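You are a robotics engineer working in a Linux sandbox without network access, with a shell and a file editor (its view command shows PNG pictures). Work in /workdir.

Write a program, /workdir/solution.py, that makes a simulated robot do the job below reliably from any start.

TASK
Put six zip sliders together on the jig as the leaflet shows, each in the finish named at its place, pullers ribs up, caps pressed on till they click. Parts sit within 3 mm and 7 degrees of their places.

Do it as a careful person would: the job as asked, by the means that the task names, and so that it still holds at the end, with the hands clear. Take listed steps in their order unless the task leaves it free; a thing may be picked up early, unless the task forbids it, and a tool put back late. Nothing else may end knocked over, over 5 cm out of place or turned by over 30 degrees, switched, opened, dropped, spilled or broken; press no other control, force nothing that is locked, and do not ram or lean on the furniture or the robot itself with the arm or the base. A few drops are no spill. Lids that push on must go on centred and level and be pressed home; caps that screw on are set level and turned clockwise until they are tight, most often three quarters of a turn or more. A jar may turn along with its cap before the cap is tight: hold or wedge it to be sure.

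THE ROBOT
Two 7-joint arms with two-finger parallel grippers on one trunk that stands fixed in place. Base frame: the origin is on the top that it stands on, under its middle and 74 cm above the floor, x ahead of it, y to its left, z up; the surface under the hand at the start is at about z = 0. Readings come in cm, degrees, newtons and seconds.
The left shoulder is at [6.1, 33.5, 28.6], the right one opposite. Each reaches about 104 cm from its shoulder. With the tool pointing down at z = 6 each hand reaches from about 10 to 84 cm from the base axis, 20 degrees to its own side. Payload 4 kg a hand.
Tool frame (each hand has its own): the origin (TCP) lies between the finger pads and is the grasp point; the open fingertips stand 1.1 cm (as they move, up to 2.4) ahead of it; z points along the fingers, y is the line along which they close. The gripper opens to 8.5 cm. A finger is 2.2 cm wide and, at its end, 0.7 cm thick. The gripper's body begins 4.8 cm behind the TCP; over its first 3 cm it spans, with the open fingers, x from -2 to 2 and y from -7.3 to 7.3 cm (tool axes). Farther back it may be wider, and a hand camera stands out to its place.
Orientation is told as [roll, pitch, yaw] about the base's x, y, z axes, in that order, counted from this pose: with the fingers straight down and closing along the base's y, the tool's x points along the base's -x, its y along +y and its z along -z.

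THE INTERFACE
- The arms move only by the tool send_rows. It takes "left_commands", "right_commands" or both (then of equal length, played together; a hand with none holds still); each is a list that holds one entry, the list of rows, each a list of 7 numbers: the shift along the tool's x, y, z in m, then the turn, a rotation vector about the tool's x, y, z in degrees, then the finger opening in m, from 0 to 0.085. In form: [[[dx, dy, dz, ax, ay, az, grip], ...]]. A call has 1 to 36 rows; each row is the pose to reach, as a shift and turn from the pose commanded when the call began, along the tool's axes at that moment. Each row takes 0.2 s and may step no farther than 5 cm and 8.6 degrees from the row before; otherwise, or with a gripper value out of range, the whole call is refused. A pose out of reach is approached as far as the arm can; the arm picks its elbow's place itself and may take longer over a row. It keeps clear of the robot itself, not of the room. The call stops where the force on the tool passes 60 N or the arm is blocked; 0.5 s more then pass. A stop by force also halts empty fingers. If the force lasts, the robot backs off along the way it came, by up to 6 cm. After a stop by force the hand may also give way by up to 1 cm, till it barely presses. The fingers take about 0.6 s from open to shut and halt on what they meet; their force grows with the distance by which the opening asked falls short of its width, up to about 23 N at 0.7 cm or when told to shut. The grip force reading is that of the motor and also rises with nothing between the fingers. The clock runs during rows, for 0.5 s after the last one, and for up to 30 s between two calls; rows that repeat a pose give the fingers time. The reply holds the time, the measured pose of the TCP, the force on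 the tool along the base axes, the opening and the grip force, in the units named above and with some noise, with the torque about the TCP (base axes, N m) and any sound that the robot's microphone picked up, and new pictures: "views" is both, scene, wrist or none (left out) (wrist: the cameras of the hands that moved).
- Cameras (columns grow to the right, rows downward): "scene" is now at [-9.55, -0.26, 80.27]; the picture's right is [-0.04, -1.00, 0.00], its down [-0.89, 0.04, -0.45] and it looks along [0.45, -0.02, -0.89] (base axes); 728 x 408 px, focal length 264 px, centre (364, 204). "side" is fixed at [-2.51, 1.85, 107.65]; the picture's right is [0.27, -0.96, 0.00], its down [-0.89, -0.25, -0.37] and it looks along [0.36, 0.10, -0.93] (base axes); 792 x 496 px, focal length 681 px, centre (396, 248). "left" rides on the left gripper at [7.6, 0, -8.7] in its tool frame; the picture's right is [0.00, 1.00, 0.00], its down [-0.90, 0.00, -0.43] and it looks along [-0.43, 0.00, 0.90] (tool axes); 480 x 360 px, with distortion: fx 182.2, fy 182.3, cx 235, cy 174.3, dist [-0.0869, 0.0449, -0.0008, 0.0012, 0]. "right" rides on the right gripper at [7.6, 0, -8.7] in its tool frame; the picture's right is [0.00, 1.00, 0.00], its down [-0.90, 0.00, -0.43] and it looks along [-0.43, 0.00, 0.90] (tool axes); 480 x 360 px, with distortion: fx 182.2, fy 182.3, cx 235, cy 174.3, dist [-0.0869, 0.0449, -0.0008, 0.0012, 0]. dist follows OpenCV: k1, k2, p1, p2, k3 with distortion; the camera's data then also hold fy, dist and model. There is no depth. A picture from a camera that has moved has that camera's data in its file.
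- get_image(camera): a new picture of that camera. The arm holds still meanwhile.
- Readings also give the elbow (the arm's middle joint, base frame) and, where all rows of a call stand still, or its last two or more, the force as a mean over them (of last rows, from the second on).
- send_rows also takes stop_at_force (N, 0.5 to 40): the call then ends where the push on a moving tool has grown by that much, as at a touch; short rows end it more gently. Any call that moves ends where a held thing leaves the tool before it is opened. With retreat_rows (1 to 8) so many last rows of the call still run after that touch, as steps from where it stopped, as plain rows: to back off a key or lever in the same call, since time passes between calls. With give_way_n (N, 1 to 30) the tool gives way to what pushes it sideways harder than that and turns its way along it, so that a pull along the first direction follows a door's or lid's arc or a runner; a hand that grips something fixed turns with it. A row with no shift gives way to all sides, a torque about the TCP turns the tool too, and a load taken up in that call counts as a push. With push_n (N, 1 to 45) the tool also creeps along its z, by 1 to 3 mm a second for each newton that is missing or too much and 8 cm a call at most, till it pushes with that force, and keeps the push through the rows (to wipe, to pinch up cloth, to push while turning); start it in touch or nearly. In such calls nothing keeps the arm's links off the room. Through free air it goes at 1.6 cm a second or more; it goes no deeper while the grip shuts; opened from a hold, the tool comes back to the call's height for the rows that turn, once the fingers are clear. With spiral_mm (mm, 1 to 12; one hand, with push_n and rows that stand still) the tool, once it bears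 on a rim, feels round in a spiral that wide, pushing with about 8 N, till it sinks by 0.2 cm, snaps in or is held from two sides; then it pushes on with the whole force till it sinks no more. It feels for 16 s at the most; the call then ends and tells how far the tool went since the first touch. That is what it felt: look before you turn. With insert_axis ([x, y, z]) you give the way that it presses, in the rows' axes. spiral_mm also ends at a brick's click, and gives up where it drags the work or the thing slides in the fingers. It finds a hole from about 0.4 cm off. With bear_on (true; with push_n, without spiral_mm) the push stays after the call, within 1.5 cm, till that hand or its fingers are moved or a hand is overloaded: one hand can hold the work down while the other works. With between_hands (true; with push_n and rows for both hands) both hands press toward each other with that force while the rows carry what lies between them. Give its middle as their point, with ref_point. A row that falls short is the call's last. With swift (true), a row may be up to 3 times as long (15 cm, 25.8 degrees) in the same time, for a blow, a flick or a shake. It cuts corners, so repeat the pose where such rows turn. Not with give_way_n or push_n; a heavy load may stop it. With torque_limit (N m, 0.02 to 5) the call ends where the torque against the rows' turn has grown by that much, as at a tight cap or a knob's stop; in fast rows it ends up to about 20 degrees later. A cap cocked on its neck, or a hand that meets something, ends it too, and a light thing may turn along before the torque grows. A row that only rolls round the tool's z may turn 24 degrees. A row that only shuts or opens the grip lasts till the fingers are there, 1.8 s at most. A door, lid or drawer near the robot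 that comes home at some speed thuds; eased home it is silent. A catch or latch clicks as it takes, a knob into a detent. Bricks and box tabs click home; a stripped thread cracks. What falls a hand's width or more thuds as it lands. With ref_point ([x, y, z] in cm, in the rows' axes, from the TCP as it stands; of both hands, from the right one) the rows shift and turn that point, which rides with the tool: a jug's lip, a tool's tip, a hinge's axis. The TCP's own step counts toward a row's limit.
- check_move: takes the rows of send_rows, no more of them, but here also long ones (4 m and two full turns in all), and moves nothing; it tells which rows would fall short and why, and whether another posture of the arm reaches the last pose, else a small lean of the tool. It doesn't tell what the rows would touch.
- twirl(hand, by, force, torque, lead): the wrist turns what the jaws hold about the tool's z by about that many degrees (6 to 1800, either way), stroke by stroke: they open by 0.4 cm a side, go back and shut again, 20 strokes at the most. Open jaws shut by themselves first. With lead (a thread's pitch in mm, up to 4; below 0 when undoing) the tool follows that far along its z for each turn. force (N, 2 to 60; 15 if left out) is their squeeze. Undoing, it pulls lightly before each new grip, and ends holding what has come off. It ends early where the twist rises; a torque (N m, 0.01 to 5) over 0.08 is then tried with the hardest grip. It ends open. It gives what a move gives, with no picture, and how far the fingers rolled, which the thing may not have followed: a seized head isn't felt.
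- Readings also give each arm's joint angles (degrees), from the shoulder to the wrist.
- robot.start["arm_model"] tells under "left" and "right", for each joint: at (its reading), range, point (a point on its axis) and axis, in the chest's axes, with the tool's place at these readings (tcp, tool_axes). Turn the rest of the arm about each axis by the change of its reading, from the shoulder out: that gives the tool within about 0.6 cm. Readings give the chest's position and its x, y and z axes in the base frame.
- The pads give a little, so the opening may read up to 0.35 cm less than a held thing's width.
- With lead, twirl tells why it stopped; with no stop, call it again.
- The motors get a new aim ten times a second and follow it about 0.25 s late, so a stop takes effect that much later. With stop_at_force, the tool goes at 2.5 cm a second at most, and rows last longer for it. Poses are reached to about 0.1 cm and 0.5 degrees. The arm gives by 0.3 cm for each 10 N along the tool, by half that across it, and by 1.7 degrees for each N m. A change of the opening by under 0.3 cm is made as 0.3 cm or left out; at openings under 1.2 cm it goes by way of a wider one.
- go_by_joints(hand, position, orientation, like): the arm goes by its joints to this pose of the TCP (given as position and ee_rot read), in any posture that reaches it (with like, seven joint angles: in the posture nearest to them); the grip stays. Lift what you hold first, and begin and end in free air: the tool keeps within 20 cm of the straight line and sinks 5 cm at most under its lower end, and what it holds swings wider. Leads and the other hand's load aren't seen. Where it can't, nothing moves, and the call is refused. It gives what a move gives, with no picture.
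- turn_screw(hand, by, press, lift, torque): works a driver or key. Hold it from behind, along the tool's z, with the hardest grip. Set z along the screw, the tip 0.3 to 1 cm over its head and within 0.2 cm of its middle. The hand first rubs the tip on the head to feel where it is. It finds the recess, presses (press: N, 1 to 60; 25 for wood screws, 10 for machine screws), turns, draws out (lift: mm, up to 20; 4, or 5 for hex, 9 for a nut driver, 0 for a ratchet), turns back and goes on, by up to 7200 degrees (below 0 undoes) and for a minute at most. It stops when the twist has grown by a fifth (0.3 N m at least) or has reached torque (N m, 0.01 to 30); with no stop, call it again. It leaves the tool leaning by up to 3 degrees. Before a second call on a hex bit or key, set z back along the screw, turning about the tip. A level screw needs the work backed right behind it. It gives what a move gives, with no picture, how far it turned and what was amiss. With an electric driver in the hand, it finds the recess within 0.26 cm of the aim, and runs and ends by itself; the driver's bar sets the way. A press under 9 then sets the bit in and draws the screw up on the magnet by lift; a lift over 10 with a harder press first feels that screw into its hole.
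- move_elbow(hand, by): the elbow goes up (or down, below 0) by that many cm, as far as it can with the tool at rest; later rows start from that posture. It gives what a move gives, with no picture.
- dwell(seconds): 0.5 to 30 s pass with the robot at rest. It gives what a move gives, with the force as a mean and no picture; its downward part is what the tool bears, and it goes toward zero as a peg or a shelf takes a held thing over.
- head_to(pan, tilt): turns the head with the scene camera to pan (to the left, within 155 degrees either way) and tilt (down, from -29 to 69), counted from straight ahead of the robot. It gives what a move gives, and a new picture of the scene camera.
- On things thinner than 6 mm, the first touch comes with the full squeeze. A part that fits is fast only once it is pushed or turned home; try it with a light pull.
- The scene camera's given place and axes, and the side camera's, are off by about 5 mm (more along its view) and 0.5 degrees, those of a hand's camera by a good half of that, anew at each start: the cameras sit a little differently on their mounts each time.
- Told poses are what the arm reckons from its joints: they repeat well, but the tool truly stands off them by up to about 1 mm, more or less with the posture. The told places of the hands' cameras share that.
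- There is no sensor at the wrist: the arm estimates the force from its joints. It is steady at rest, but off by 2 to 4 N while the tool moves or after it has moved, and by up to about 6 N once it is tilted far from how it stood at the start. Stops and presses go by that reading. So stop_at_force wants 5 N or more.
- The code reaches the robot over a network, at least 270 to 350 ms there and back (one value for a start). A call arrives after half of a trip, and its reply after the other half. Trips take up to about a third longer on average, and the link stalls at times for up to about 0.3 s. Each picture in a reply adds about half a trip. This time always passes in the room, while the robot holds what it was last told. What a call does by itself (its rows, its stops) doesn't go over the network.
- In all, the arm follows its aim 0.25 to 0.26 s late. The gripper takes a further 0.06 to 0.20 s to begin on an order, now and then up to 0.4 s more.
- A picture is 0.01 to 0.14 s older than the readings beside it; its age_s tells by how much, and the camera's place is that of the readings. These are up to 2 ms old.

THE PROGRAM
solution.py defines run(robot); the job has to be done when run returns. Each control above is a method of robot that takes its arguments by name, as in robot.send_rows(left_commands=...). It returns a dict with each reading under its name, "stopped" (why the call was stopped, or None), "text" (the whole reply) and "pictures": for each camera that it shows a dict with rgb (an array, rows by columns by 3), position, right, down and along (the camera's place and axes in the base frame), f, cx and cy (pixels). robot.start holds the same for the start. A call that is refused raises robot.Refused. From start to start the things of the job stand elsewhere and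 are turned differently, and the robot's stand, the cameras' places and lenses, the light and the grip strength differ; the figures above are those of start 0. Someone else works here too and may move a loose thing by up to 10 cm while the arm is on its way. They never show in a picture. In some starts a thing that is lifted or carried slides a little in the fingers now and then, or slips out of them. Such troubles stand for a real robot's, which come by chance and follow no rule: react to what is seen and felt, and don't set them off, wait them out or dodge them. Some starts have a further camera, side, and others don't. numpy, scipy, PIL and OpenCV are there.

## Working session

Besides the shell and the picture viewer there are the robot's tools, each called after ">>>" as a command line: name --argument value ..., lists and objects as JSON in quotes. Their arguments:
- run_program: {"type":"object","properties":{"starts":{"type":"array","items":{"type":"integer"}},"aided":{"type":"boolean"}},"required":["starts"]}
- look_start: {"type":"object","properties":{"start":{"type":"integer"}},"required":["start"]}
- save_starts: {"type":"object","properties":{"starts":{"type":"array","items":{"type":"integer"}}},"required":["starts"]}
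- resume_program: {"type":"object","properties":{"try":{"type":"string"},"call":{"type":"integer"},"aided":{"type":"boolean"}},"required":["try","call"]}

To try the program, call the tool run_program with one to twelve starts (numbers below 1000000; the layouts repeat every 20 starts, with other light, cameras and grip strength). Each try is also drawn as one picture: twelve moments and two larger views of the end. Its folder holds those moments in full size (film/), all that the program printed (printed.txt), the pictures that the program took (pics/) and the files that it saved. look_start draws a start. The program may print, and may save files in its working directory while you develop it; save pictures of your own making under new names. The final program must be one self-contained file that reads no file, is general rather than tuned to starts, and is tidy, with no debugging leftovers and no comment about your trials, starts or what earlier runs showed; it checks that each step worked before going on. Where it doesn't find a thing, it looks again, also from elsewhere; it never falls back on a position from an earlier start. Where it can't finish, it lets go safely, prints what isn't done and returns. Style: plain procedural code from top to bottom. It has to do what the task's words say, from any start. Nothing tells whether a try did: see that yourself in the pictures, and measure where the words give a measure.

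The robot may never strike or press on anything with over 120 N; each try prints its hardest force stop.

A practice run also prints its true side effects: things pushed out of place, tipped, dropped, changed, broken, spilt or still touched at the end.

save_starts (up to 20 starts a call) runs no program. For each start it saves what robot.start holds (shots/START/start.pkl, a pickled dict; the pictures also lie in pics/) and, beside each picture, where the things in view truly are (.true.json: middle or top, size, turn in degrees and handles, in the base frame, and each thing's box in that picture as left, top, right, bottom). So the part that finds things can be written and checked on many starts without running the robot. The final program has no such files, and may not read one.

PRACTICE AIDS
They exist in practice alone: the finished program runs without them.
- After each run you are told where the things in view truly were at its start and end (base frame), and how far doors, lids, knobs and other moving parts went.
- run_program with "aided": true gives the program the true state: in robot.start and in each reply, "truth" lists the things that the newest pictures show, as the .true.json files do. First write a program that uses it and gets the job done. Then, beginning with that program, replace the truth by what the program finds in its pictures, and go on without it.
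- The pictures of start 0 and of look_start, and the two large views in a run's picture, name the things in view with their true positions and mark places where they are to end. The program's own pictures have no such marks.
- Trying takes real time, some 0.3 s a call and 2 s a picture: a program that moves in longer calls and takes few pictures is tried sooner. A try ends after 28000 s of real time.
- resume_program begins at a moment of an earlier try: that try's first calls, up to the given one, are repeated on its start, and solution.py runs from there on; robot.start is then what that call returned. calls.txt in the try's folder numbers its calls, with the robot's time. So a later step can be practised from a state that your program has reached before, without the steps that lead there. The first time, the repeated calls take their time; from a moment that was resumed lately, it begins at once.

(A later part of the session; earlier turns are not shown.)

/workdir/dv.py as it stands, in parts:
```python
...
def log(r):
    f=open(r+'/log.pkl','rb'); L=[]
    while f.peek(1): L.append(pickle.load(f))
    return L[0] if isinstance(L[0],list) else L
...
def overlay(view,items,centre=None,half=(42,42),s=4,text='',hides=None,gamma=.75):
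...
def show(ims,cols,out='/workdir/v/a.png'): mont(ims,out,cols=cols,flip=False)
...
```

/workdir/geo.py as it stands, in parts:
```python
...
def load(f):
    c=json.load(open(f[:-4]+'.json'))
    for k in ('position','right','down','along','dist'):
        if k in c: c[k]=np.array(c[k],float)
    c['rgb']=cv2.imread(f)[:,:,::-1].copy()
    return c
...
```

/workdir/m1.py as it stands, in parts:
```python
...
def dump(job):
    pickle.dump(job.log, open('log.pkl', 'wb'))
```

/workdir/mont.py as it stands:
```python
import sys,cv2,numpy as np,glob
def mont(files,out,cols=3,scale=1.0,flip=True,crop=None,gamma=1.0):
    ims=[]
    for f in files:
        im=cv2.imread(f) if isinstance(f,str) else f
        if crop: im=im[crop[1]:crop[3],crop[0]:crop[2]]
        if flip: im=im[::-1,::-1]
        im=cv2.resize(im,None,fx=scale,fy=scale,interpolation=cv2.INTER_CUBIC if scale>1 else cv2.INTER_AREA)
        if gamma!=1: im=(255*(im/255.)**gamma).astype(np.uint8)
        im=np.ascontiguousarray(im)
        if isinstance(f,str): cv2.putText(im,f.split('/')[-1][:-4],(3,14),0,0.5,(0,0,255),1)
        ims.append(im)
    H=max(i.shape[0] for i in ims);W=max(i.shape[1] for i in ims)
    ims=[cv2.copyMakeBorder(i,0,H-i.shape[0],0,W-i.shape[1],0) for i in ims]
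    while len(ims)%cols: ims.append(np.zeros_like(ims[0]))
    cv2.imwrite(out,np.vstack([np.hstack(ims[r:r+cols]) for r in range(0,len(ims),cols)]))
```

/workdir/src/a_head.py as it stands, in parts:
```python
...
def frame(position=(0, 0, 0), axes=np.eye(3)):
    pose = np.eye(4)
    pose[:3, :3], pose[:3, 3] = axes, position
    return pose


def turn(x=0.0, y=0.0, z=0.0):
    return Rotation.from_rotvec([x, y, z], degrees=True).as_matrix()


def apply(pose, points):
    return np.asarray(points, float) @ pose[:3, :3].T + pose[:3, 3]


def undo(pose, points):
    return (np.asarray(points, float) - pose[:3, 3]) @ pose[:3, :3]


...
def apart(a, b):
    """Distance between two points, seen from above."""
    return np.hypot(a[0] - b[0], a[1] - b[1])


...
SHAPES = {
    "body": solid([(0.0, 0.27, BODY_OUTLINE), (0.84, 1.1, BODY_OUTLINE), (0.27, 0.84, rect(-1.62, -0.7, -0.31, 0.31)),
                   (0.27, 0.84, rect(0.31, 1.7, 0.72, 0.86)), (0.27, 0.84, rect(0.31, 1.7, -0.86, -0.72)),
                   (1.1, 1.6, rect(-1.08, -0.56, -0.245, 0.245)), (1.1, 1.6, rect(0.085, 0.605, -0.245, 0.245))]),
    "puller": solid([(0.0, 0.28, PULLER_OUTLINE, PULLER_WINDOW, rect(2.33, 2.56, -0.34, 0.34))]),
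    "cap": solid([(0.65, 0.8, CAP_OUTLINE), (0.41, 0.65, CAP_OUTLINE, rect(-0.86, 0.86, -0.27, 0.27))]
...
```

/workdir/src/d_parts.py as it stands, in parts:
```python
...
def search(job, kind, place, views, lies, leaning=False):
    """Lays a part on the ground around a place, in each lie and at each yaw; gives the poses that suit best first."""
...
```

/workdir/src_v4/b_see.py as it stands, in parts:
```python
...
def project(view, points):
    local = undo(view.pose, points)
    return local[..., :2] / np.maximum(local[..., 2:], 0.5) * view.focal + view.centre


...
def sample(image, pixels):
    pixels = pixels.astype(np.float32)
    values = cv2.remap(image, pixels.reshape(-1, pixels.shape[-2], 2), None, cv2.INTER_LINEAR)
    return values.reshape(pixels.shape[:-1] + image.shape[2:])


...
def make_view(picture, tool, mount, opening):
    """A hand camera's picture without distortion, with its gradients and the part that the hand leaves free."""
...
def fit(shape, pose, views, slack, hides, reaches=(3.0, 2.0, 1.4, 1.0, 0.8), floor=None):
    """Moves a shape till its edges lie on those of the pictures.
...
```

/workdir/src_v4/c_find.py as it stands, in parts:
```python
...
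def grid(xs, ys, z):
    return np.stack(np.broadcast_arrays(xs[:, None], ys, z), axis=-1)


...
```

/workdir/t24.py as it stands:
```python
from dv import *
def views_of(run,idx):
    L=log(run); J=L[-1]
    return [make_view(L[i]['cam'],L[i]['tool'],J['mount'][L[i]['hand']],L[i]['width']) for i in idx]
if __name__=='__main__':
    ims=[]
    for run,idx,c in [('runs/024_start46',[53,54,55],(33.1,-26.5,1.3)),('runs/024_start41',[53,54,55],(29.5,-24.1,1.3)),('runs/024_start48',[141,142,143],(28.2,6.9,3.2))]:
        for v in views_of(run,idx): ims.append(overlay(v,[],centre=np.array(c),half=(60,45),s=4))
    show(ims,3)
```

```bash
cd /workdir; grep -n -E "puller" runs/026_start89/printed.txt | grep -v "^.*examine" | head -5; awk '/PLAN t[0-9]+ c[0-9]+ 0 gold puller/{f=1} f' runs/026_start89/printed.txt | head -110 | cut -c1-200
```

```text
39:PLAN t373 c124 0 gold puller [39.48, -4.13, 1.94] y-1 t0 left w1.7 o3.3 cost 4.6 lean 15 FIT
42:  STRESS drop gold puller [31.28, 14.35, 6.01] y-0 t0
43:lost gold puller [31.3, 14.3, 5.0]
45:PLAN t416 c141 0 gold puller [31.44, 15.09, 1.98] y-18 t0 left w6.0 o7.6 cost 19.7 lean 0 stop [39.7, -4.1, 1.98] y0 t0
48:  STRESS drop gold puller [38.11, 7.86, 3.9] y-9 t0
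PLAN t373 c124 0 gold puller [39.48, -4.13, 1.94] y-1 t0 left w1.7 o3.3 cost 4.6 lean 15 FIT
  check 0.06 [0.74]
  shut c128 [39.89, -4.21, 4.09] F [-2.1, -0.8, 0.5] w 1.68 
  STRESS drop gold puller [31.28, 14.35, 6.01] y-0 t0
lost gold puller [31.3, 14.3, 5.0]
  examine p82 [29.4, 15.5] gold puller [31.44, 15.09, 1.98] y-18 t0 flat s11.8 tr2.8 [0.69, 0.74, 0.71] [1.3, -0.2] T[g [0.06, 0.01, 0.02] y163 t180]
PLAN t416 c141 0 gold puller [31.44, 15.09, 1.98] y-18 t0 left w6.0 o7.6 cost 19.7 lean 0 stop [39.7, -4.1, 1.98] y0 t0
  check 0.07 [0.74]
  shut c147 [31.21, 15.13, 3.78] F [-4.1, 2.1, 14.0] w 5.96 
  STRESS drop gold puller [38.11, 7.86, 3.9] y-9 t0
lost gold puller [38.3, 6.1, 3.3]
  elbow left [8.8, 46.9, -55.1, 102.1, 45.5, 56.3, 12.9]
  !! call 155 left [38.82, 2.68, 9.79] aim [38.8, 2.7, 9.8] None ['left hand out of reach, approached as far as the arm can: row 1']
  elbow now [31.8, 34.8, -15.4, 102.9, 12.0, 44.0, 42.2]
  examine p89 [38.3, 6.1] gold puller [38.13, 7.38, 1.95] y-7 t0 flat s6.7 tr1.6 [0.52, 0.5, 0.63] [1.3, -0.1] T[g [0.07, 0.02, 0.15] y173 t167]
PLAN t464 c161 0 gold puller [39.48, 6.15, 1.91] y-3 t0 left w6.0 o7.6 cost 28.7 lean 14 stop [39.7, -4.1, 1.98] y0 t0
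  check 0.12 [0.56]
  shut c166 [39.79, 6.31, 3.94] F [1.1, -2.0, 3.2] w 4.51 
  again p93 [39.5, 6.1] gold puller [38.72, 6.11, 1.88] y-4 t0 flat s9.2 tr2.2 [0.63, 0.66, 0.64] [1.2, -0.0] T[g [0.08, -0.01, 0.02] y-5 t0]
PLAN t497 c172 0 gold puller [38.13, 7.38, 1.95] y-7 t0 left w6.0 o7.6 cost 26.0 lean 14 stop [39.7, -4.1, 1.98] y0 t0
  check 0.38 [0.2]
  again p97 [38.1, 7.4] gold puller [39.06, 8.06, 1.92] y-3 t0 flat s9.7 tr2.3 [0.7, 0.66, 0.6] [1.2, -0.0] T[g [0.04, -0.06, -0.02] y177 t180]
PLAN t510 c176 0 gold puller [39.06, 8.06, 1.92] y-3 t0 left w6.0 o7.6 cost 20.1 lean 0 stop [39.7, -4.1, 1.98] y0 t0
  check 0.07 [0.57]
  shut c181 [39.12, 8.68, 3.34] F [-1.1, -1.6, 0.2] w 5.96 
  STRESS drop gold puller [39.44, 1.06, 4.05] y-1 t0
lost gold puller [39.5, -0.6, 3.5]
  examine p104 [37.4, 1.1] gold puller [39.4, 1.07, 2.16] y-2 t3 LEAN s7.4 tr1.8 [0.62, 0.58, 0.66] [1.3, -0.0] T[g [0.0, -0.07, 0.04] y178 t180]
PLAN t550 c194 0 gold puller [38.72, 6.11, 1.88] y-4 t0 left w1.7 o3.3 cost 7.7 lean 15 FIT
  check 0.04 [0.74]
  shut c198 [39.22, 6.09, 4.31] F [-0.3, -0.8, -0.2] w 1.68 
  STRESS drop gold puller [32.66, 15.27, 5.45] y-0 t0
lost gold puller [31.3, 14.3, 4.7]
  examine p111 [31.0, 14.9] gold puller [32.71, 16.0, 1.73] y23 t17 LEAN s4.2 tr1.0 [0.79, 0.67, 0.05] [1.1, -0.2] 
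PLAN t594 c211 0 gold puller [32.71, 16.0, 1.73] y23 t17 left w1.7 o3.3 cost 6.0 lean 32 FIT
  check 0.09 [0.05]
  again p115 [32.7, 16.0] None
lost gold puller [32.7, 16.0, 1.7]
  examine p121 [35.8, 18.1] gold puller [37.68, 18.61, 1.0] y11 t0 flat s9.9 tr2.3 [0.81, 0.75, 0.62] [1.2, -0.2] T[g [0.02, -0.01, 0.0] y-168 t180]
PLAN t631 c222 0 gold puller [37.68, 18.61, 1.0] y11 t0 left w1.7 o3.3 cost 12.1 lean 0 FIT
  check 0.04 [0.76]
  shut c227 [37.82, 18.58, 3.53] F [-0.8, 0.7, 13.0] w 0.0 
  again p125 [37.7, 18.6] gold puller [37.58, 18.84, 0.99] y9 t0 flat s10.8 tr2.6 [0.69, 0.74, 0.75] [1.4, -0.2] T[g [0.02, -0.04, 0.01] y-170 t180]
PLAN t655 c233 0 gold puller [39.4, 1.07, 2.16] y-2 t3 left w6.0 o7.6 cost 19.7 lean 3 stop [39.7, -4.1, 1.98] y0 t0
  check 0.03 [0.74]
  shut c238 [39.45, 1.18, 3.62] F [-1.8, -1.0, 0.4] w 6.01 
  put down c241 [39.67, -4.07, 3.92] F [-1.0, -0.7, 0.1] w 6.01 
  again p129 [39.7, -4.1] gold puller [39.66, -4.13, 2.12] y-0 t3 LEAN s7.1 tr1.7 [0.6, 0.57, 0.7] [1.5, -0.1] T[g [0.04, 0.03, 0.08] y-180 t180]
PLAN t686 c247 0 gold puller [39.66, -4.13, 2.12] y-0 t3 left w1.7 o3.3 cost 4.5 lean 15 FIT
  check 0.05 [0.72]
  shut c251 [40.09, -4.32, 4.29] F [-1.2, 0.6, 2.7] w 1.72 
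  STRESS drop gold puller [38.91, 0.99, 3.99] y-0 t3
lost gold puller [38.8, 2.6, 3.7]
  examine p136 [38.8, 2.6] gold puller [38.93, 1.3, 2.17] y-0 t3 LEAN s8.3 tr2.0 [0.67, 0.72, 0.61] [1.5, -0.1] T[b [0.07, 0.0, -0.27] y-1 t0]
PLAN t727 c264 0 gold puller [38.93, 1.3, 2.17] y-0 t3 left w1.7 o3.3 cost 15.4 lean 3 FIT
  check 0.03 [0.7]
  shut c269 [39.03, 1.43, 4.35] F [-1.2, 0.4, 7.2] w 1.72 
  STRESS drop gold puller [34.07, 16.19, 4.79] y-0 t0
lost gold puller [32.7, 15.2, 4.8]
  examine p143 [33.0, 15.1] gold puller [33.42, 13.35, 1.0] y-83 t0 flat s8.9 tr2.1 [0.71, 0.62, 0.58] [1.2, -0.2] T[g [0.08, -0.05, -0.0] y98 t180]
PLAN t770 c282 0 gold puller [33.42, 13.35, 1.0] y-83 t0 right w6.0 o7.6 cost 20.4 lean 0 stop [39.68, 6.3, 1.98] y0 t0
  check 0.13 [0.74]
  shut c288 [33.5, 13.53, 2.83] F [-1.3, -0.2, 7.2] w 5.96 
  put down c291 [39.68, 6.29, 3.89] F [0.8, 1.3, -1.0] w 5.96 
  again p147 [39.7, 6.2] gold puller [39.66, 6.27, 1.94] y-0 t0 flat s7.5 tr1.8 [0.59, 0.55, 0.62] [1.4, -0.1] T[g [-0.06, 0.13, -0.04] y-180 t180]
PLAN t806 c297 0 gold puller [39.66, 6.27, 1.94] y-0 t0 right w1.7 o3.3 cost 6.9 lean 15 FIT
  holder [ 0.1  -0.05  0.  ] [0.5  0.66 0.6 ]
  seat p150 body [-0.0, 0.03, 0.0] [0.0, -0.0, -0.2] s8.2 [0.79, 0.76, 0.66] T[g [-0.11, 0.03, 0.0] y0 t0]
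  check 0.03 [0.67]
  shut c304 [39.49, 6.3, 4.23] F [0.4, 0.9, 1.5] w 1.68 
  STRESS drop gold puller [38.8, 9.58, 4.12] y-0 t0
lost gold puller [38.4, 11.3, 3.5]
  examine p157 [41.6, 10.3] gold puller [38.63, 10.35, 1.95] y-1 t0 flat s7.6 tr1.8 [0.55, 0.67, 0.56] [1.4, -0.3] T[g [0.07, 0.05, 0.15] y-180 t167]
PLAN t859 c318 0 gold puller [37.58, 18.84, 0.99] y9 t0 left w6.0 o7.6 cost 19.5 lean 0 stop [39.7, -4.1, 1.98] y0 t0
  check 0.03 [0.67]
  shut c323 [37.61, 18.84, 2.84] F [-3.3, 1.2, 13.1] w 5.96 
  STRESS drop gold puller [39.2, 1.18, 3.87] y2 t0
lost gold puller [39.4, -0.6, 3.3]
  examine p164 [39.4, -0.6] gold puller [39.05, 1.25, 2.11] y2 t5 LEAN s7.0 tr1.7 [0.64, 0.61, 0.67] [1.3, 0.1] T[g [0.05, -0.05, 0.09] y-178 t180]
PLAN t900 c336 0 gold puller [39.05, 1.25, 2.11] y2 t5 left w1.7 o3.3 cost 11.6 lean 17 FIT
  holder [ 0.04  0.03 -0.  ] [0.58 0.48 0.49]
  seat p167 body [-0.01, 0.02, -0.0] [0.0, 0.0, -0.6] s8.4 [0.81, 0.69, 0.7] T[g [-0.05, -0.03, 0.0] y0 t0]
  check 0.06 [0.67]
  shut c344 [39.46, 1.41, 4.41] F [-2.6, -0.3, 3.7] w 1.72 
  laid c348 [29.09, 12.54, 5.71] F [-2.1, -2.0, 5.1] w 1.72 
  seat p171 puller [-0.01, -0.02, 0.21] [-1.9, 1.9, -0.2] s9.1 [0.62, 0.65, 0.65] T[g [0.02, 0.08, 0.05] y-180 t180]
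  holder [-0.    0.01 -0.  ] [0.48 0.54 0.51]
  seat p171 body [-0.01, 0.01, -0.0] [-0.0, -0.0, 0.6] s5.5 [0.83, 0.6, 0.71] T[g [-0.01, -0.0, 0.0] y0 t0]
PLAN t946 c353 0 gold cap [37.0, -24.16, 1.31] y-177 t0 right w0.9 o2.5 cost 1.5 lean 0 FIT
  holder [ 0.04 -0.05  0.  ] [0.5  0.56 0.56]
  seat p174 body [0.01, 0.01, 0.0] [0.0, -0.0, -1.0] s5.1 [0.74, 0.59, 0.65] T[g [-0.07, 0.06, 0.0] y0 t0]
  seat p174 puller [0.08, 0.02, 0.29] [-0.1, 1.8, -0.7] s11.5 [0.73, 0.66, 0.62] T[g [-0.07, 0.13, -0.03] y-180 t180]
PLAN t962 c358 0 gold puller [28.77, 12.47, 3.43] y-1 t2 left w1.7 o3.3 cost 3.3 lean 17 FIT
  holder [-0. -0.  0.] [0.52 0.52 0.53]
  seat p177 body [-0.01, 0.01, -0.0] [-0.0, -0.0, 0.8] s5.5 [0.83, 0.54, 0.74] T[g [-0.0, 0.01, 0.0] y0 t0]
  check 0.18 [0.51]
  shut c366 [28.78, 12.45, 5.57] F [-1.0, 0.0, -0.3] w 1.72 
  laid c370 [28.62, 12.42, 5.54] F [-1.6, -1.7, 6.1] w 1.72 
  seat p181 puller [-0.03, -0.1, 0.26] [-0.5, 2.1, -0.0] s10.3 [0.68, 0.68, 0.69] T[g [-0.0, 0.01, 0.0] y-180 t180]
  holder [-0.01 -0.   -0.  ] [0.44 0.57 0.52]
  seat p181 body [-0.07, -0.01, -0.0] [-0.0, -0.0, 0.5] s5.3 [0.77, 0.66, 0.72] T[g [0.05, 0.03, 0.0] y0 t0]
  seat p181 puller [0.03, -0.09, 0.26] [-0.5, 2.0, -0.2] s10.4 [0.68, 0.68, 0.69] T[g [-0.0, 0.01, 0.0] y-180 t180]
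  again p181 [28.6, 12.4] gold puller [28.6, 12.39, 3.4] y0 t2 flat s10.4 tr2.5 [0.68, 0.68, 0.69] [1.3, -0.1] T[g [-0.0, 0.01, 0.0] y-180 t180]
PLAN t1006 c375 0 gold puller [28.6, 12.39, 3.4] y0 t2 left w1.7 o3.3 cost 9.8 lean 17 stop [39.7, -4.1, 2.31] y0 t12
  check 0.08 [0.55]
  shut c379 [28.53, 12.43, 5.51] F [0.8, -0.8, 1.6] w 1.72 
  !! call 383 left [39.06, -4.09, 4.62] aim [39.1, -4.1, 4.4] stopped in row 3 (left hand): the force on the tool changed by as much []
  put down c383 [39.06, -4.09, 4.62] F [1.9, -0.3, 2.2] w 1.72 
  again p185 [39.6, -4.1] gold puller [39.63, -4.11, 2.11] y0 t3 LEAN s7.7 tr1.8 [0.69, 0.61, 0.57] [1.4, -0.0] T[b [-0.03, 0.01, -0.21] y1 t0]
PLAN t1038 c388 0 gold puller [39.63, -4.11, 2.11] y0 t3 left w1.7 o3.3 cost 4.4 lean 14 FIT
```

```bash
cd /workdir; for r in runs/02[0-6]_*; do f=$r/printed.txt; [ -f $f ] || continue; python - $f <<'E'
import sys,re
L=open(sys.argv[1]).read().split('\n'); out=[]
for i,l in enumerate(L):
    if l.startswith('lost'):
        stress=any('STRESS' in x for x in L[max(0,i-3):i]); real=any('left the tool' in x for x in L[max(0,i-3):i])
        kind=l.split()[2]; t='?'
        for m in L[i+1:i+40]:
            if m.startswith('PLAN'): break
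            k=re.search(r'(examine|again).* %s .*T\[.* t(\d+)\]'%kind,m)
            if k: t=k.group(2); 
        out.append(('S' if stress else 'R' if real else '-')+kind[0]+t)
print(sys.argv[1][5:17],' '.join(out))
E
done
```

```text
020_start44/ 
021_start43/ -b0 -c0 -c?
021_start45/ -b0 -b25 -p0
021_start47/ Rb0 Rc0 Rc?
021_start48/ -p? -p0
021_start50/ -c90 -c0 -c90 -c90
022_start45/ 
024_start41/ 
024_start43/ -b0 -c?
024_start45/ -c0 Rb0
024_start46/ -c0 -c? -c?
024_start47/ Rc0 Rc0
024_start48/ -p0 -p0
024_start49/ Rb0 Rb0 Rp10 Rc0
024_start50/ 
025_start61/ Rp21 Rb0 Rc0
025_start62/ 
025_start64/ -b0 Rc146
025_start71/ 
025_start72/ Rb148 Rc0 -c0
025_start75/ Rc?
025_start76/ Rc0 -b0 Rc? Rc?
025_start77/ 
025_start78/ Rb0 Rb0 Rp0 Rp0
025_start79/ -b0 Rp11
026_start60/ Rb0 Sp17 Sp16 Rc0 Sb0 Sb0 Sc0 Sc0 Sc0 Sc0 Sc0 Sc0 Sc0 Sc? Sc?
026_start73/ Sp15 Sp15
026_start74/ Rb0 Sb0 Sb21 Sb0 Sp0 Sp0
026_start81/ Sb0 Sp0 Sp9 Sp0 Sp20 Sc?
026_start84/ 
026_start85/ Sp0 Sc0 Rc0 Sb0 Rb0 Sb90 Sb0 Sp0 Sp0 Sp28 Sp180 Sp180 Sp154 Sp180 Sp22 Sp18 Sp9 Sp14 Sp24 Rp0 Rp0 Sc0
026_start89/ Sp180 Sp167 Sp180 Sp? -p180 Sp0 Sp180 Sp167 Sp180 Sp0 Sb0 -p?
026_start92/ Sb0 Sp0 Sp0 Sp27 Sp0 -p0
026_start96/ Sb0 Sb0 Sp0 Sp0
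026_start98/ Sp10 Sp0 Sp35 Sp0 Sp35 Sc? Sb0 Sp0 -p0 -p0 -p0 Sc0
```

```bash
cd /workdir; cat > t33.py <<'E'
from t24 import *
ims=[]
for run,idx,c in [('runs/026_start89',[80,81,82],(31.44,15.09,2.1)),('runs/026_start89',[91,92,93],(38.8,7,2.0)),('runs/026_start89',[119,120,121],(37.68,18.61,1.1)),('runs/026_start89',[127,128,129],(39.66,-4.13,2.12))]:
    for v in views_of(run,idx): ims.append(overlay(v,[],centre=np.array(c),half=(55,55),s=4,gamma=1))
show(ims,3)
E
python t33.py
```

```text
(no output)
```

View /workdir/v/a.png

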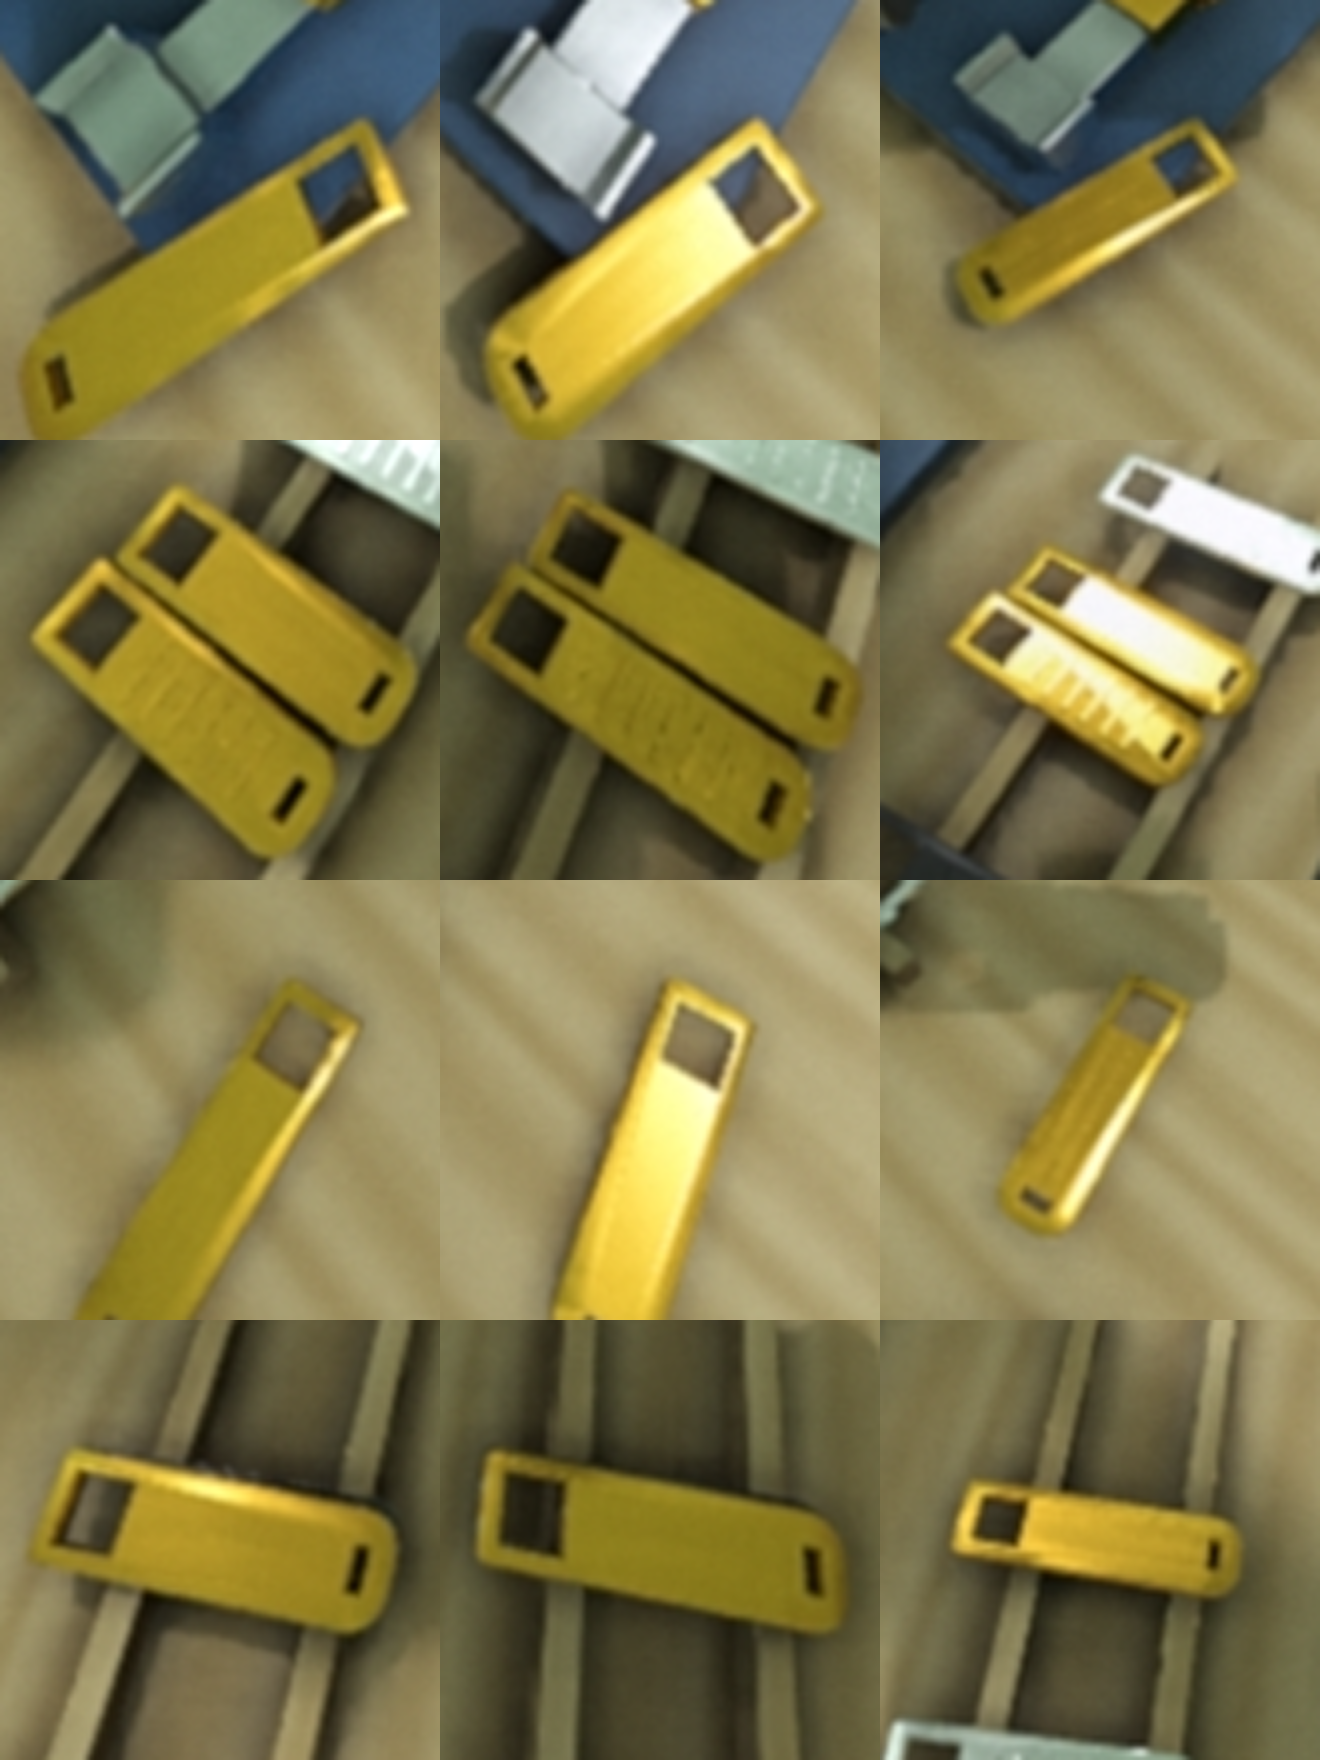

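```bash
cd /workdir; cat > t34.py <<'E'
from dv import *
from multiprocessing import Pool
xs=np.arange(-1.5,2.3,0.04); ys=np.arange(-0.7,0.71,0.1)
def one(run):
    L=log(run); J=L[-1]; out=[]
    if 'mount' not in J: return out
    for i,e in enumerate(L[:-1]):
        if not e.get('truth'): continue
        v=None
        for t in e['truth']:
            if 'puller' not in t['name'] or 8<t['tilt']<172: continue
            eye=(e['tool']@J['mount'][e['hand']])[:3,3]; d=np.linalg.norm(eye-t['centre'])
            if d>19: continue
            if any(o is not t and 'puller' in o['name'] and apart(o['centre'],t['centre'])<1.7 and o['centre'][2]>t['centre'][2] for o in e['truth']): continue
            v=v or make_view(e['cam'],e['tool'],J['mount'][e['hand']],e['width'])
            flip=t['tilt']>90
            ax=turn(z=t['yaw']+90+180*flip); S=SHAPES['puller']; pose=frame(np.array(t['centre'])-ax@S.middle,ax)
            if (sample(v.free,project(v,apply(pose,S.points)))>0.9).mean()<0.95: continue
            f=fit(S,pose,[v],(0.3,0.3,0.02,0.001,0.001,3),nothing,(2,1))
            if f.shares[0]<0.45: continue
            P=apply(f.pose,grid(xs,ys,0.28))
            out.append(dict(run=run,i=i,name=t['name'],flip=flip,d=d,sight=undo(f.pose,eye),patch=sample(v.rgb.astype(np.float32),project(v,P)),grain=v.grain,z=t['centre'][2]))
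    return out
if __name__=='__main__':
    R=[x for o in Pool(8).map(one,sorted(glob.glob('runs/02[456]_*'))) for x in o]
    pickle.dump(R,open('ribs.pkl','wb')); print(len(R),sum(r['flip'] for r in R))
E
nproc; free -g; time python t34.py
```

```text
2
               total        used        free      shared  buff/cache   available
Mem:               3           0           2           0           0           3
Swap:              0           0           0
4855 150
real	0m40.114s
user	1m12.367s
sys	0m5.849s
```

```bash
cd /workdir; cat > t35.py <<'E'
from dv import *
R=pickle.load(open('ribs.pkl','rb'))
xs=np.arange(-1.5,2.3,0.04); ys=np.arange(-0.7,0.71,0.1)
import collections
print(collections.Counter((r['name'].split()[0],r['flip']) for r in R))
fs=np.arange(1.0,4.5,0.05)
for fin in('gold','silver','black'):
  for flip in (False,True):
    S=[r for r in R if r['name'].startswith(fin) and r['flip']==flip]
    if not S: continue
    pr=np.array([np.log(r['patch']+10).mean(2)[:,2:-2].mean(1) for r in S]); pr-=ndimage.gaussian_filter1d(pr,8,axis=1)
    w=np.hanning(len(xs)); A=np.abs((pr*w)@np.exp(2j*np.pi*xs[:,None]*fs))/w.sum()*2
    print(fin,flip,len(S),'peak f',fs[np.median(A,0).argmax()],np.round(1000*np.median(A,0)[::3],1))
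    if not flip:
        m=np.median(pr,0); print('   ',np.round(1000*m[::2]).astype(int))
ims=[]
rng=np.random.default_rng(0)
for fin in('gold','silver','black'):
  for flip in (False,True):
    S=[r for r in R if r['name'].startswith(fin) and r['flip']==flip]
    for k in rng.permutation(len(S))[:16]:
        p=S[k]['patch'].transpose(1,0,2)[...,::-1]; p=np.clip(128+(p-p.mean())*3,0,255).astype(np.uint8)
        ims.append(cv2.resize(p,(285,105),interpolation=cv2.INTER_CUBIC))
show(ims,4)
E
python t35.py
```

```text
Counter({('gold', False): 1896, ('silver', False): 1538, ('black', False): 1271, ('gold', True): 105, ('silver', True): 45})
gold False 1896 peak f 2.000000000000001 [ 6.3  6.8  6.9  7.4 10.9 19.4 26.8 27.3 20.  12.   7.   5.5  4.7  4.2  3.9  3.8  3.7  3.6  5.5  9.2 11.2  9.5  5.7  2.6]
    [-14  23  11   3   2   4   8   7 -10 -15  -1   6  11  12  -2 -18  -8   1   7  16   6 -15 -12  -3   3  15  12 -11 -16  -7  -1  11  17  -2 -17  -9  -4   7  21   6 -13  -7  -4  -5  -6   4  15 -35]
gold True 105 peak f 1.0 [2.5 2.3 2.2 2.  1.6 1.6 1.5 1.3 1.2 1.1 1.1 1.2 1.2 1.1 1.  0.9 0.8 0.7 0.7 0.7 0.6 0.5 0.4 0.4]
silver False 1538 peak f 2.000000000000001 [ 3.8  4.1  4.3  4.8  6.1 10.  13.9 14.5 10.8  6.3  3.9  3.   2.6  2.2  1.9  1.8  1.8  1.9  2.7  4.6  5.9  5.1  2.9  1.4]
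    [-35   8  10   7   6   5   8   7  -2  -9  -1   2   5   9   0 -10  -5   1   3   8   2  -9  -7   0   2   8   6  -6 -10  -2   0   6   9  -1 -11  -3   0   5  12   5  -5  -1   5   5   5   8   3 -73]
silver True 45 peak f 1.05 [2.2 2.1 1.8 1.9 2.  2.  1.6 1.5 1.5 1.3 1.4 1.2 1.2 1.  0.9 1.1 1.1 0.9 0.9 0.8 0.8 0.7 0.5 0.5]
black False 1271 peak f 2.000000000000001 [ 5.7  5.9  6.3  6.8  7.8 11.3 15.6 16.4 12.8  8.2  5.7  4.7  4.   3.6  3.3  3.1  3.1  3.1  4.4  6.5  7.5  6.2  3.7  2. ]
    [  5  10   8   6   5   4   7   3 -13 -11   1   5   9   9  -6 -15  -2   3   5  12  -1 -14  -5   1   3  10   4 -10  -7   2   2   8   8  -7  -9  -1   0   3   7  -4 -10  -2   1   0  -2  -5  -1   8]
```

View /workdir/v/a.png

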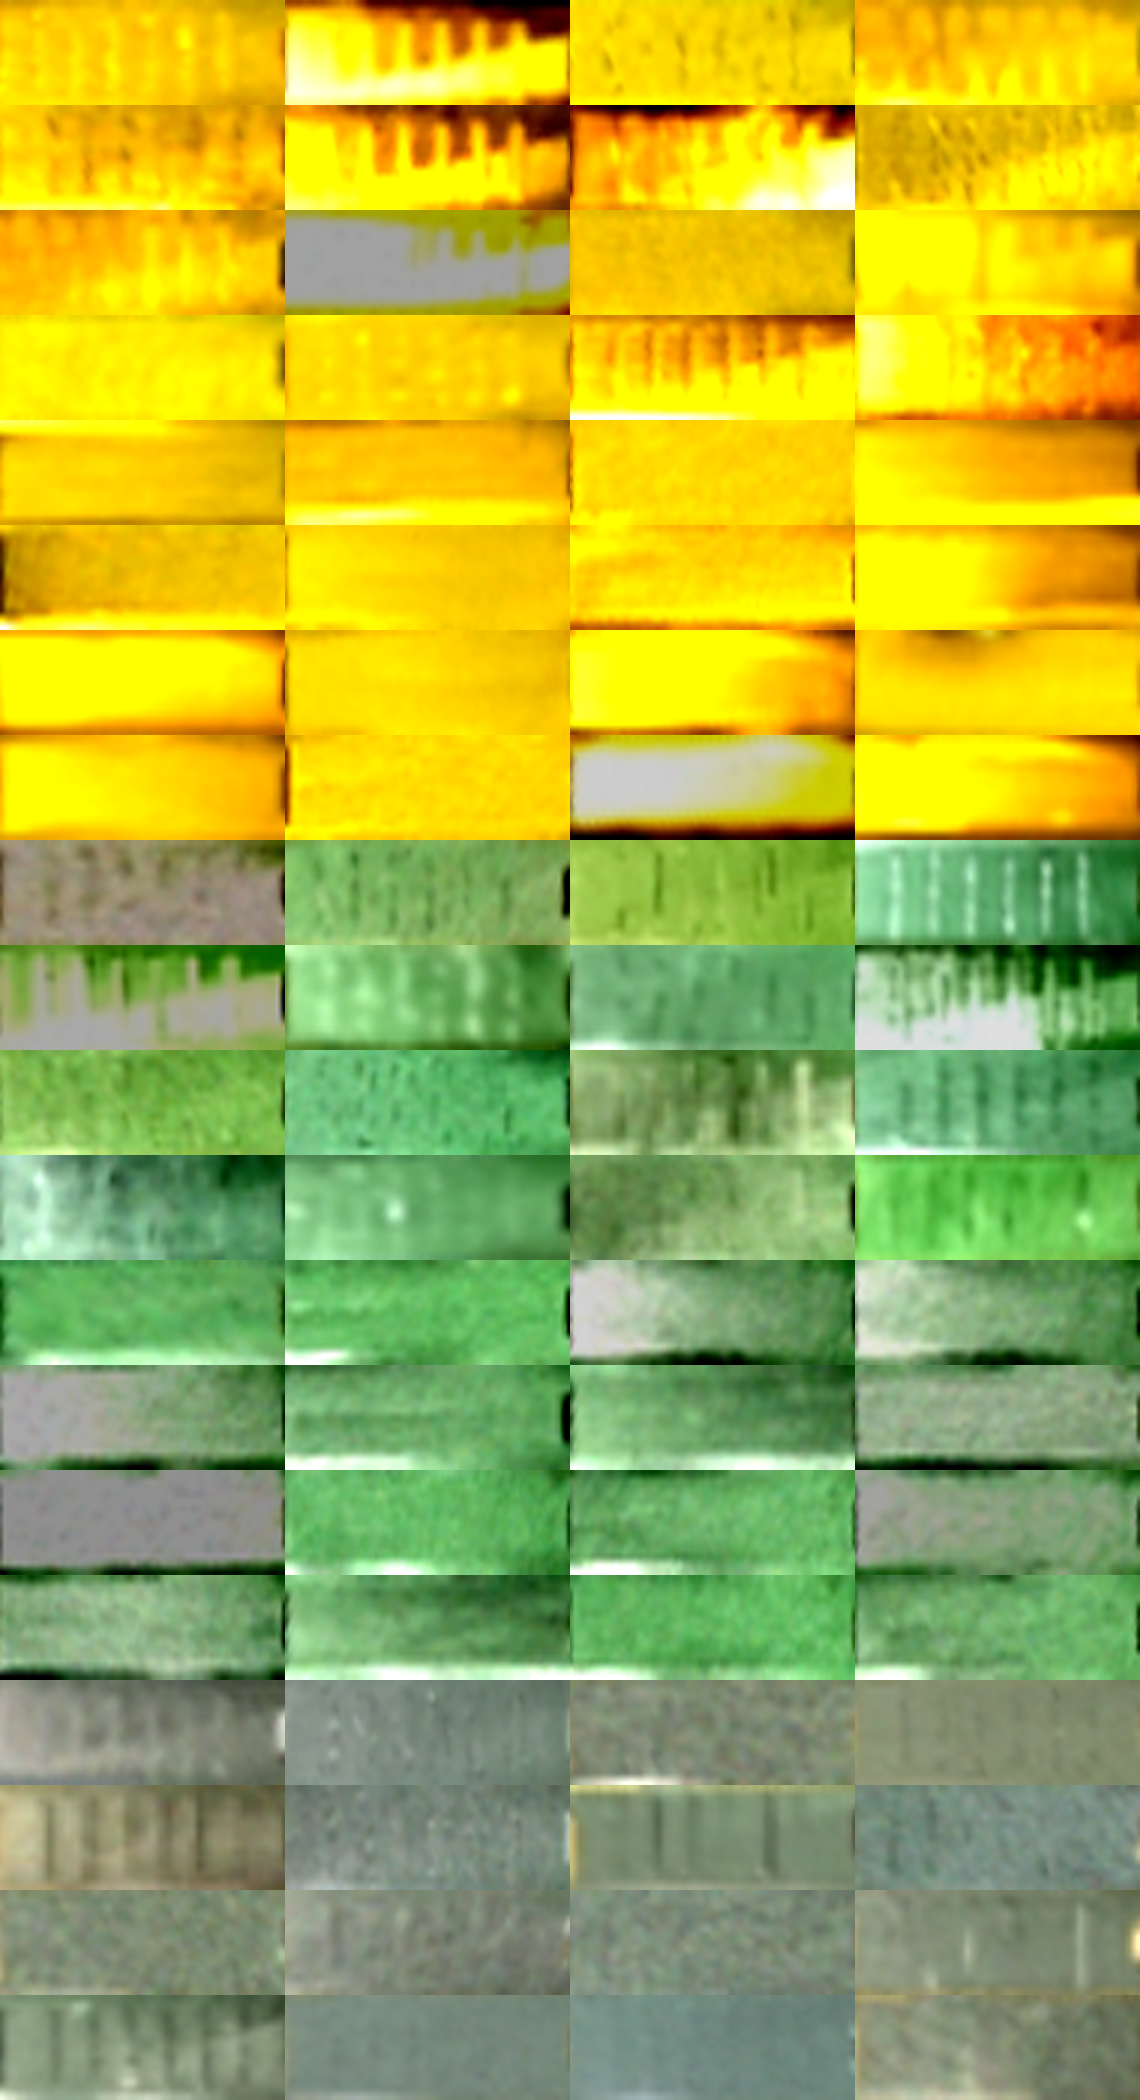

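```bash
cd /workdir; cat > t36.py <<'E'
from dv import *
R=pickle.load(open('ribs.pkl','rb'))
xs=np.arange(-1.5,2.3,0.04); ys=np.arange(-0.7,0.71,0.1)
def stat(r):
    p=np.log(r['patch']+10).mean(2)[:,2:-2]; p=p-ndimage.gaussian_filter1d(p,6,axis=0)
    w=np.clip(np.minimum(xs+1.4,2.1-xs)/0.5,0,1); pr=p.mean(1)*w
    amp=lambda f: np.abs(pr@np.exp(2j*np.pi*xs[:,None]*np.array(f)))/w.sum()*2
    s=amp([2.0,4.0]); n=amp([1.35,1.5,2.5,2.65,2.8,3.2,3.35,3.5,4.5])
    return s[0],s[1],np.sqrt((n**2).mean())
for r in R: r['s']=stat(r)
for fin in('gold','silver','black'):
  for flip in (False,True):
    S=[r for r in R if r['name'].startswith(fin) and r['flip']==flip]
    if not S: continue
    a=np.array([r['s'] for r in S])*1000; q=(1,5,25,50,75,95,99)
    print(fin,flip,'amp2',np.percentile(a[:,0],q),'noise',np.percentile(a[:,2],q),'ratio',np.percentile(a[:,0]/a[:,2],q))
    if not flip:
        sl=np.array([r['sight'][0]/r['sight'][2] for r in S])
        for lo,hi in((-2,-.5),(-.5,-.3),(-.3,-.1),(-.1,.1),(.1,.3),(.3,.5),(.5,2)):
            m=(sl>lo)&(sl<hi)
            if m.sum()>5: print('    slant',lo,hi,m.sum(),np.percentile(a[m,0],(5,25,50)),np.percentile(a[m,0]/a[m,2],(5,25,50)))
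# triples
import collections
G=collections.defaultdict(list)
for r in R: G[r['run'],r['name'],r['flip'],round(r['z'],1)].append(r)
out=collections.defaultdict(list)
for k,v in G.items():
    by=collections.defaultdict(list)
    for r in v: by[r['i']].append(r)
    for i in by:
        if all(j in by and len(by[j])==1 for j in(i,i+1,i+2)):
            a=np.array([by[j][0]['s'] for j in(i,i+1,i+2)])*1000
            out[k[1].split()[0],k[2]].append((np.sqrt((a[:,0]**2).mean()),np.sqrt(((a[:,0]/a[:,2])**2).mean()), np.sqrt((a[:,0]**2/(a[:,2]**2+1)).mean())))
for k,v in out.items():
    v=np.array(v); q=(0,1,5,50,95,99,100); print(k,len(v),np.percentile(v[:,0],q),np.percentile(v[:,1],q),np.percentile(v[:,2],q))
E
python t36.py
```

```text
gold False amp2 [ 2.44  5.66 13.85 26.12 43.1  67.68 90.98] noise [ 1.49  2.7   4.68  6.73  9.05 14.16 20.83] ratio [ 0.41  1.    2.44  4.1   5.99  8.75 11.07]
    slant -2 -0.5 64 [ 7.39 12.91 23.74] [1.71 2.74 4.13]
    slant -0.5 -0.3 233 [ 6.01 11.9  21.86] [0.79 1.81 3.1 ]
    slant -0.3 -0.1 189 [ 4.25 13.09 25.59] [0.65 2.14 3.71]
    slant -0.1 0.1 538 [ 3.89 10.5  21.52] [0.66 1.83 3.23]
    slant 0.1 0.3 461 [ 6.71 15.84 25.45] [1.6  3.08 4.39]
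    slant 0.3 0.5 201 [ 6.41 15.25 28.46] [1.16 3.65 4.96]
    slant 0.5 2 210 [14.69 30.97 45.25] [2.21 3.46 5.17]
gold True amp2 [0.3  0.41 1.   1.52 2.25 4.26 7.16] noise [0.47 0.62 0.94 1.25 1.97 3.44 4.39] ratio [0.23 0.4  0.74 1.09 1.55 2.52 3.1 ]
silver False amp2 [ 0.25  1.03  6.52 13.86 22.68 35.9  50.56] noise [ 0.25  0.81  2.56  3.83  5.37  8.56 12.87] ratio [0.33 0.8  2.11 3.45 5.26 7.9  9.93]
    slant -2 -0.5 55 [ 4.69  8.7  14.93] [1.09 2.3  4.04]
    slant -0.5 -0.3 244 [ 3.57 10.01 18.09] [0.99 2.55 4.13]
    slant -0.3 -0.1 202 [1.56 5.38 9.74] [0.63 1.53 2.69]
    slant -0.1 0.1 395 [ 1.43  5.33 10.06] [0.71 1.85 2.8 ]
    slant 0.1 0.3 362 [ 0.43  5.13 13.82] [0.87 2.17 3.37]
    slant 0.3 0.5 132 [ 0.4  10.84 19.57] [1.05 3.13 4.61]
    slant 0.5 2 148 [ 1.03 12.66 23.84] [1.66 2.48 4.01]
silver True amp2 [0.4  0.47 0.88 1.27 1.88 3.28 3.79] noise [0.42 0.68 1.07 1.41 1.72 2.25 2.63] ratio [0.24 0.33 0.67 0.84 1.43 2.52 2.87]
black False amp2 [ 2.21  4.09  9.34 15.16 25.14 52.3  82.19] noise [ 1.83  2.48  3.91  5.12  6.92 10.75 15.18] ratio [ 0.33  0.81  2.03  3.24  4.58  7.78 11.21]
    slant -2 -0.5 53 [ 4.86 12.65 17.6 ] [1.31 2.6  3.8 ]
    slant -0.5 -0.3 185 [ 4.12  9.69 13.74] [0.88 2.08 2.91]
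    slant -0.3 -0.1 154 [3.17 6.37 9.29] [0.63 1.39 2.07]
    slant -0.1 0.1 313 [ 3.09  7.29 11.2 ] [0.64 1.45 2.42]
    slant 0.1 0.3 299 [ 4.99 10.53 16.04] [0.85 2.35 3.5 ]
    slant 0.3 0.5 153 [12.02 19.18 26.43] [2.46 3.6  4.6 ]
    slant 0.5 2 114 [18.87 29.48 40.96] [2.7  3.6  4.99]
('silver', False) 409 [ 4.1   5.71  7.69 18.05 30.64 37.76 45.85] [1.41 1.76 2.16 4.14 6.7  8.44 9.92] [1.34 1.53 1.97 3.91 6.35 8.25 9.51]
('gold', False) 530 [ 7.51 10.34 13.8  33.4  57.25 70.83 75.13] [ 1.3   1.66  2.37  4.85  7.3   8.84 10.56] [ 1.29  1.65  2.3   4.75  7.13  8.47 10.35]
('black', False) 259 [ 5.4   7.4   9.12 18.65 38.21 46.92 51.38] [ 1.48  1.68  2.03  3.91  7.08  8.18 12.8 ] [ 1.46  1.63  1.99  3.78  6.92  7.85 11.71]
('silver', True) 33 [0.98 1.03 1.13 1.45 2.39 2.6  2.68] [0.71 0.72 0.75 1.25 1.82 2.01 2.06] [0.57 0.58 0.61 0.93 1.34 1.39 1.41]
('gold', True) 42 [0.56 0.74 1.02 1.72 4.91 6.09 6.14] [0.58 0.62 0.73 1.28 2.15 2.28 2.34] [0.44 0.46 0.54 0.95 2.01 2.07 2.09]
```

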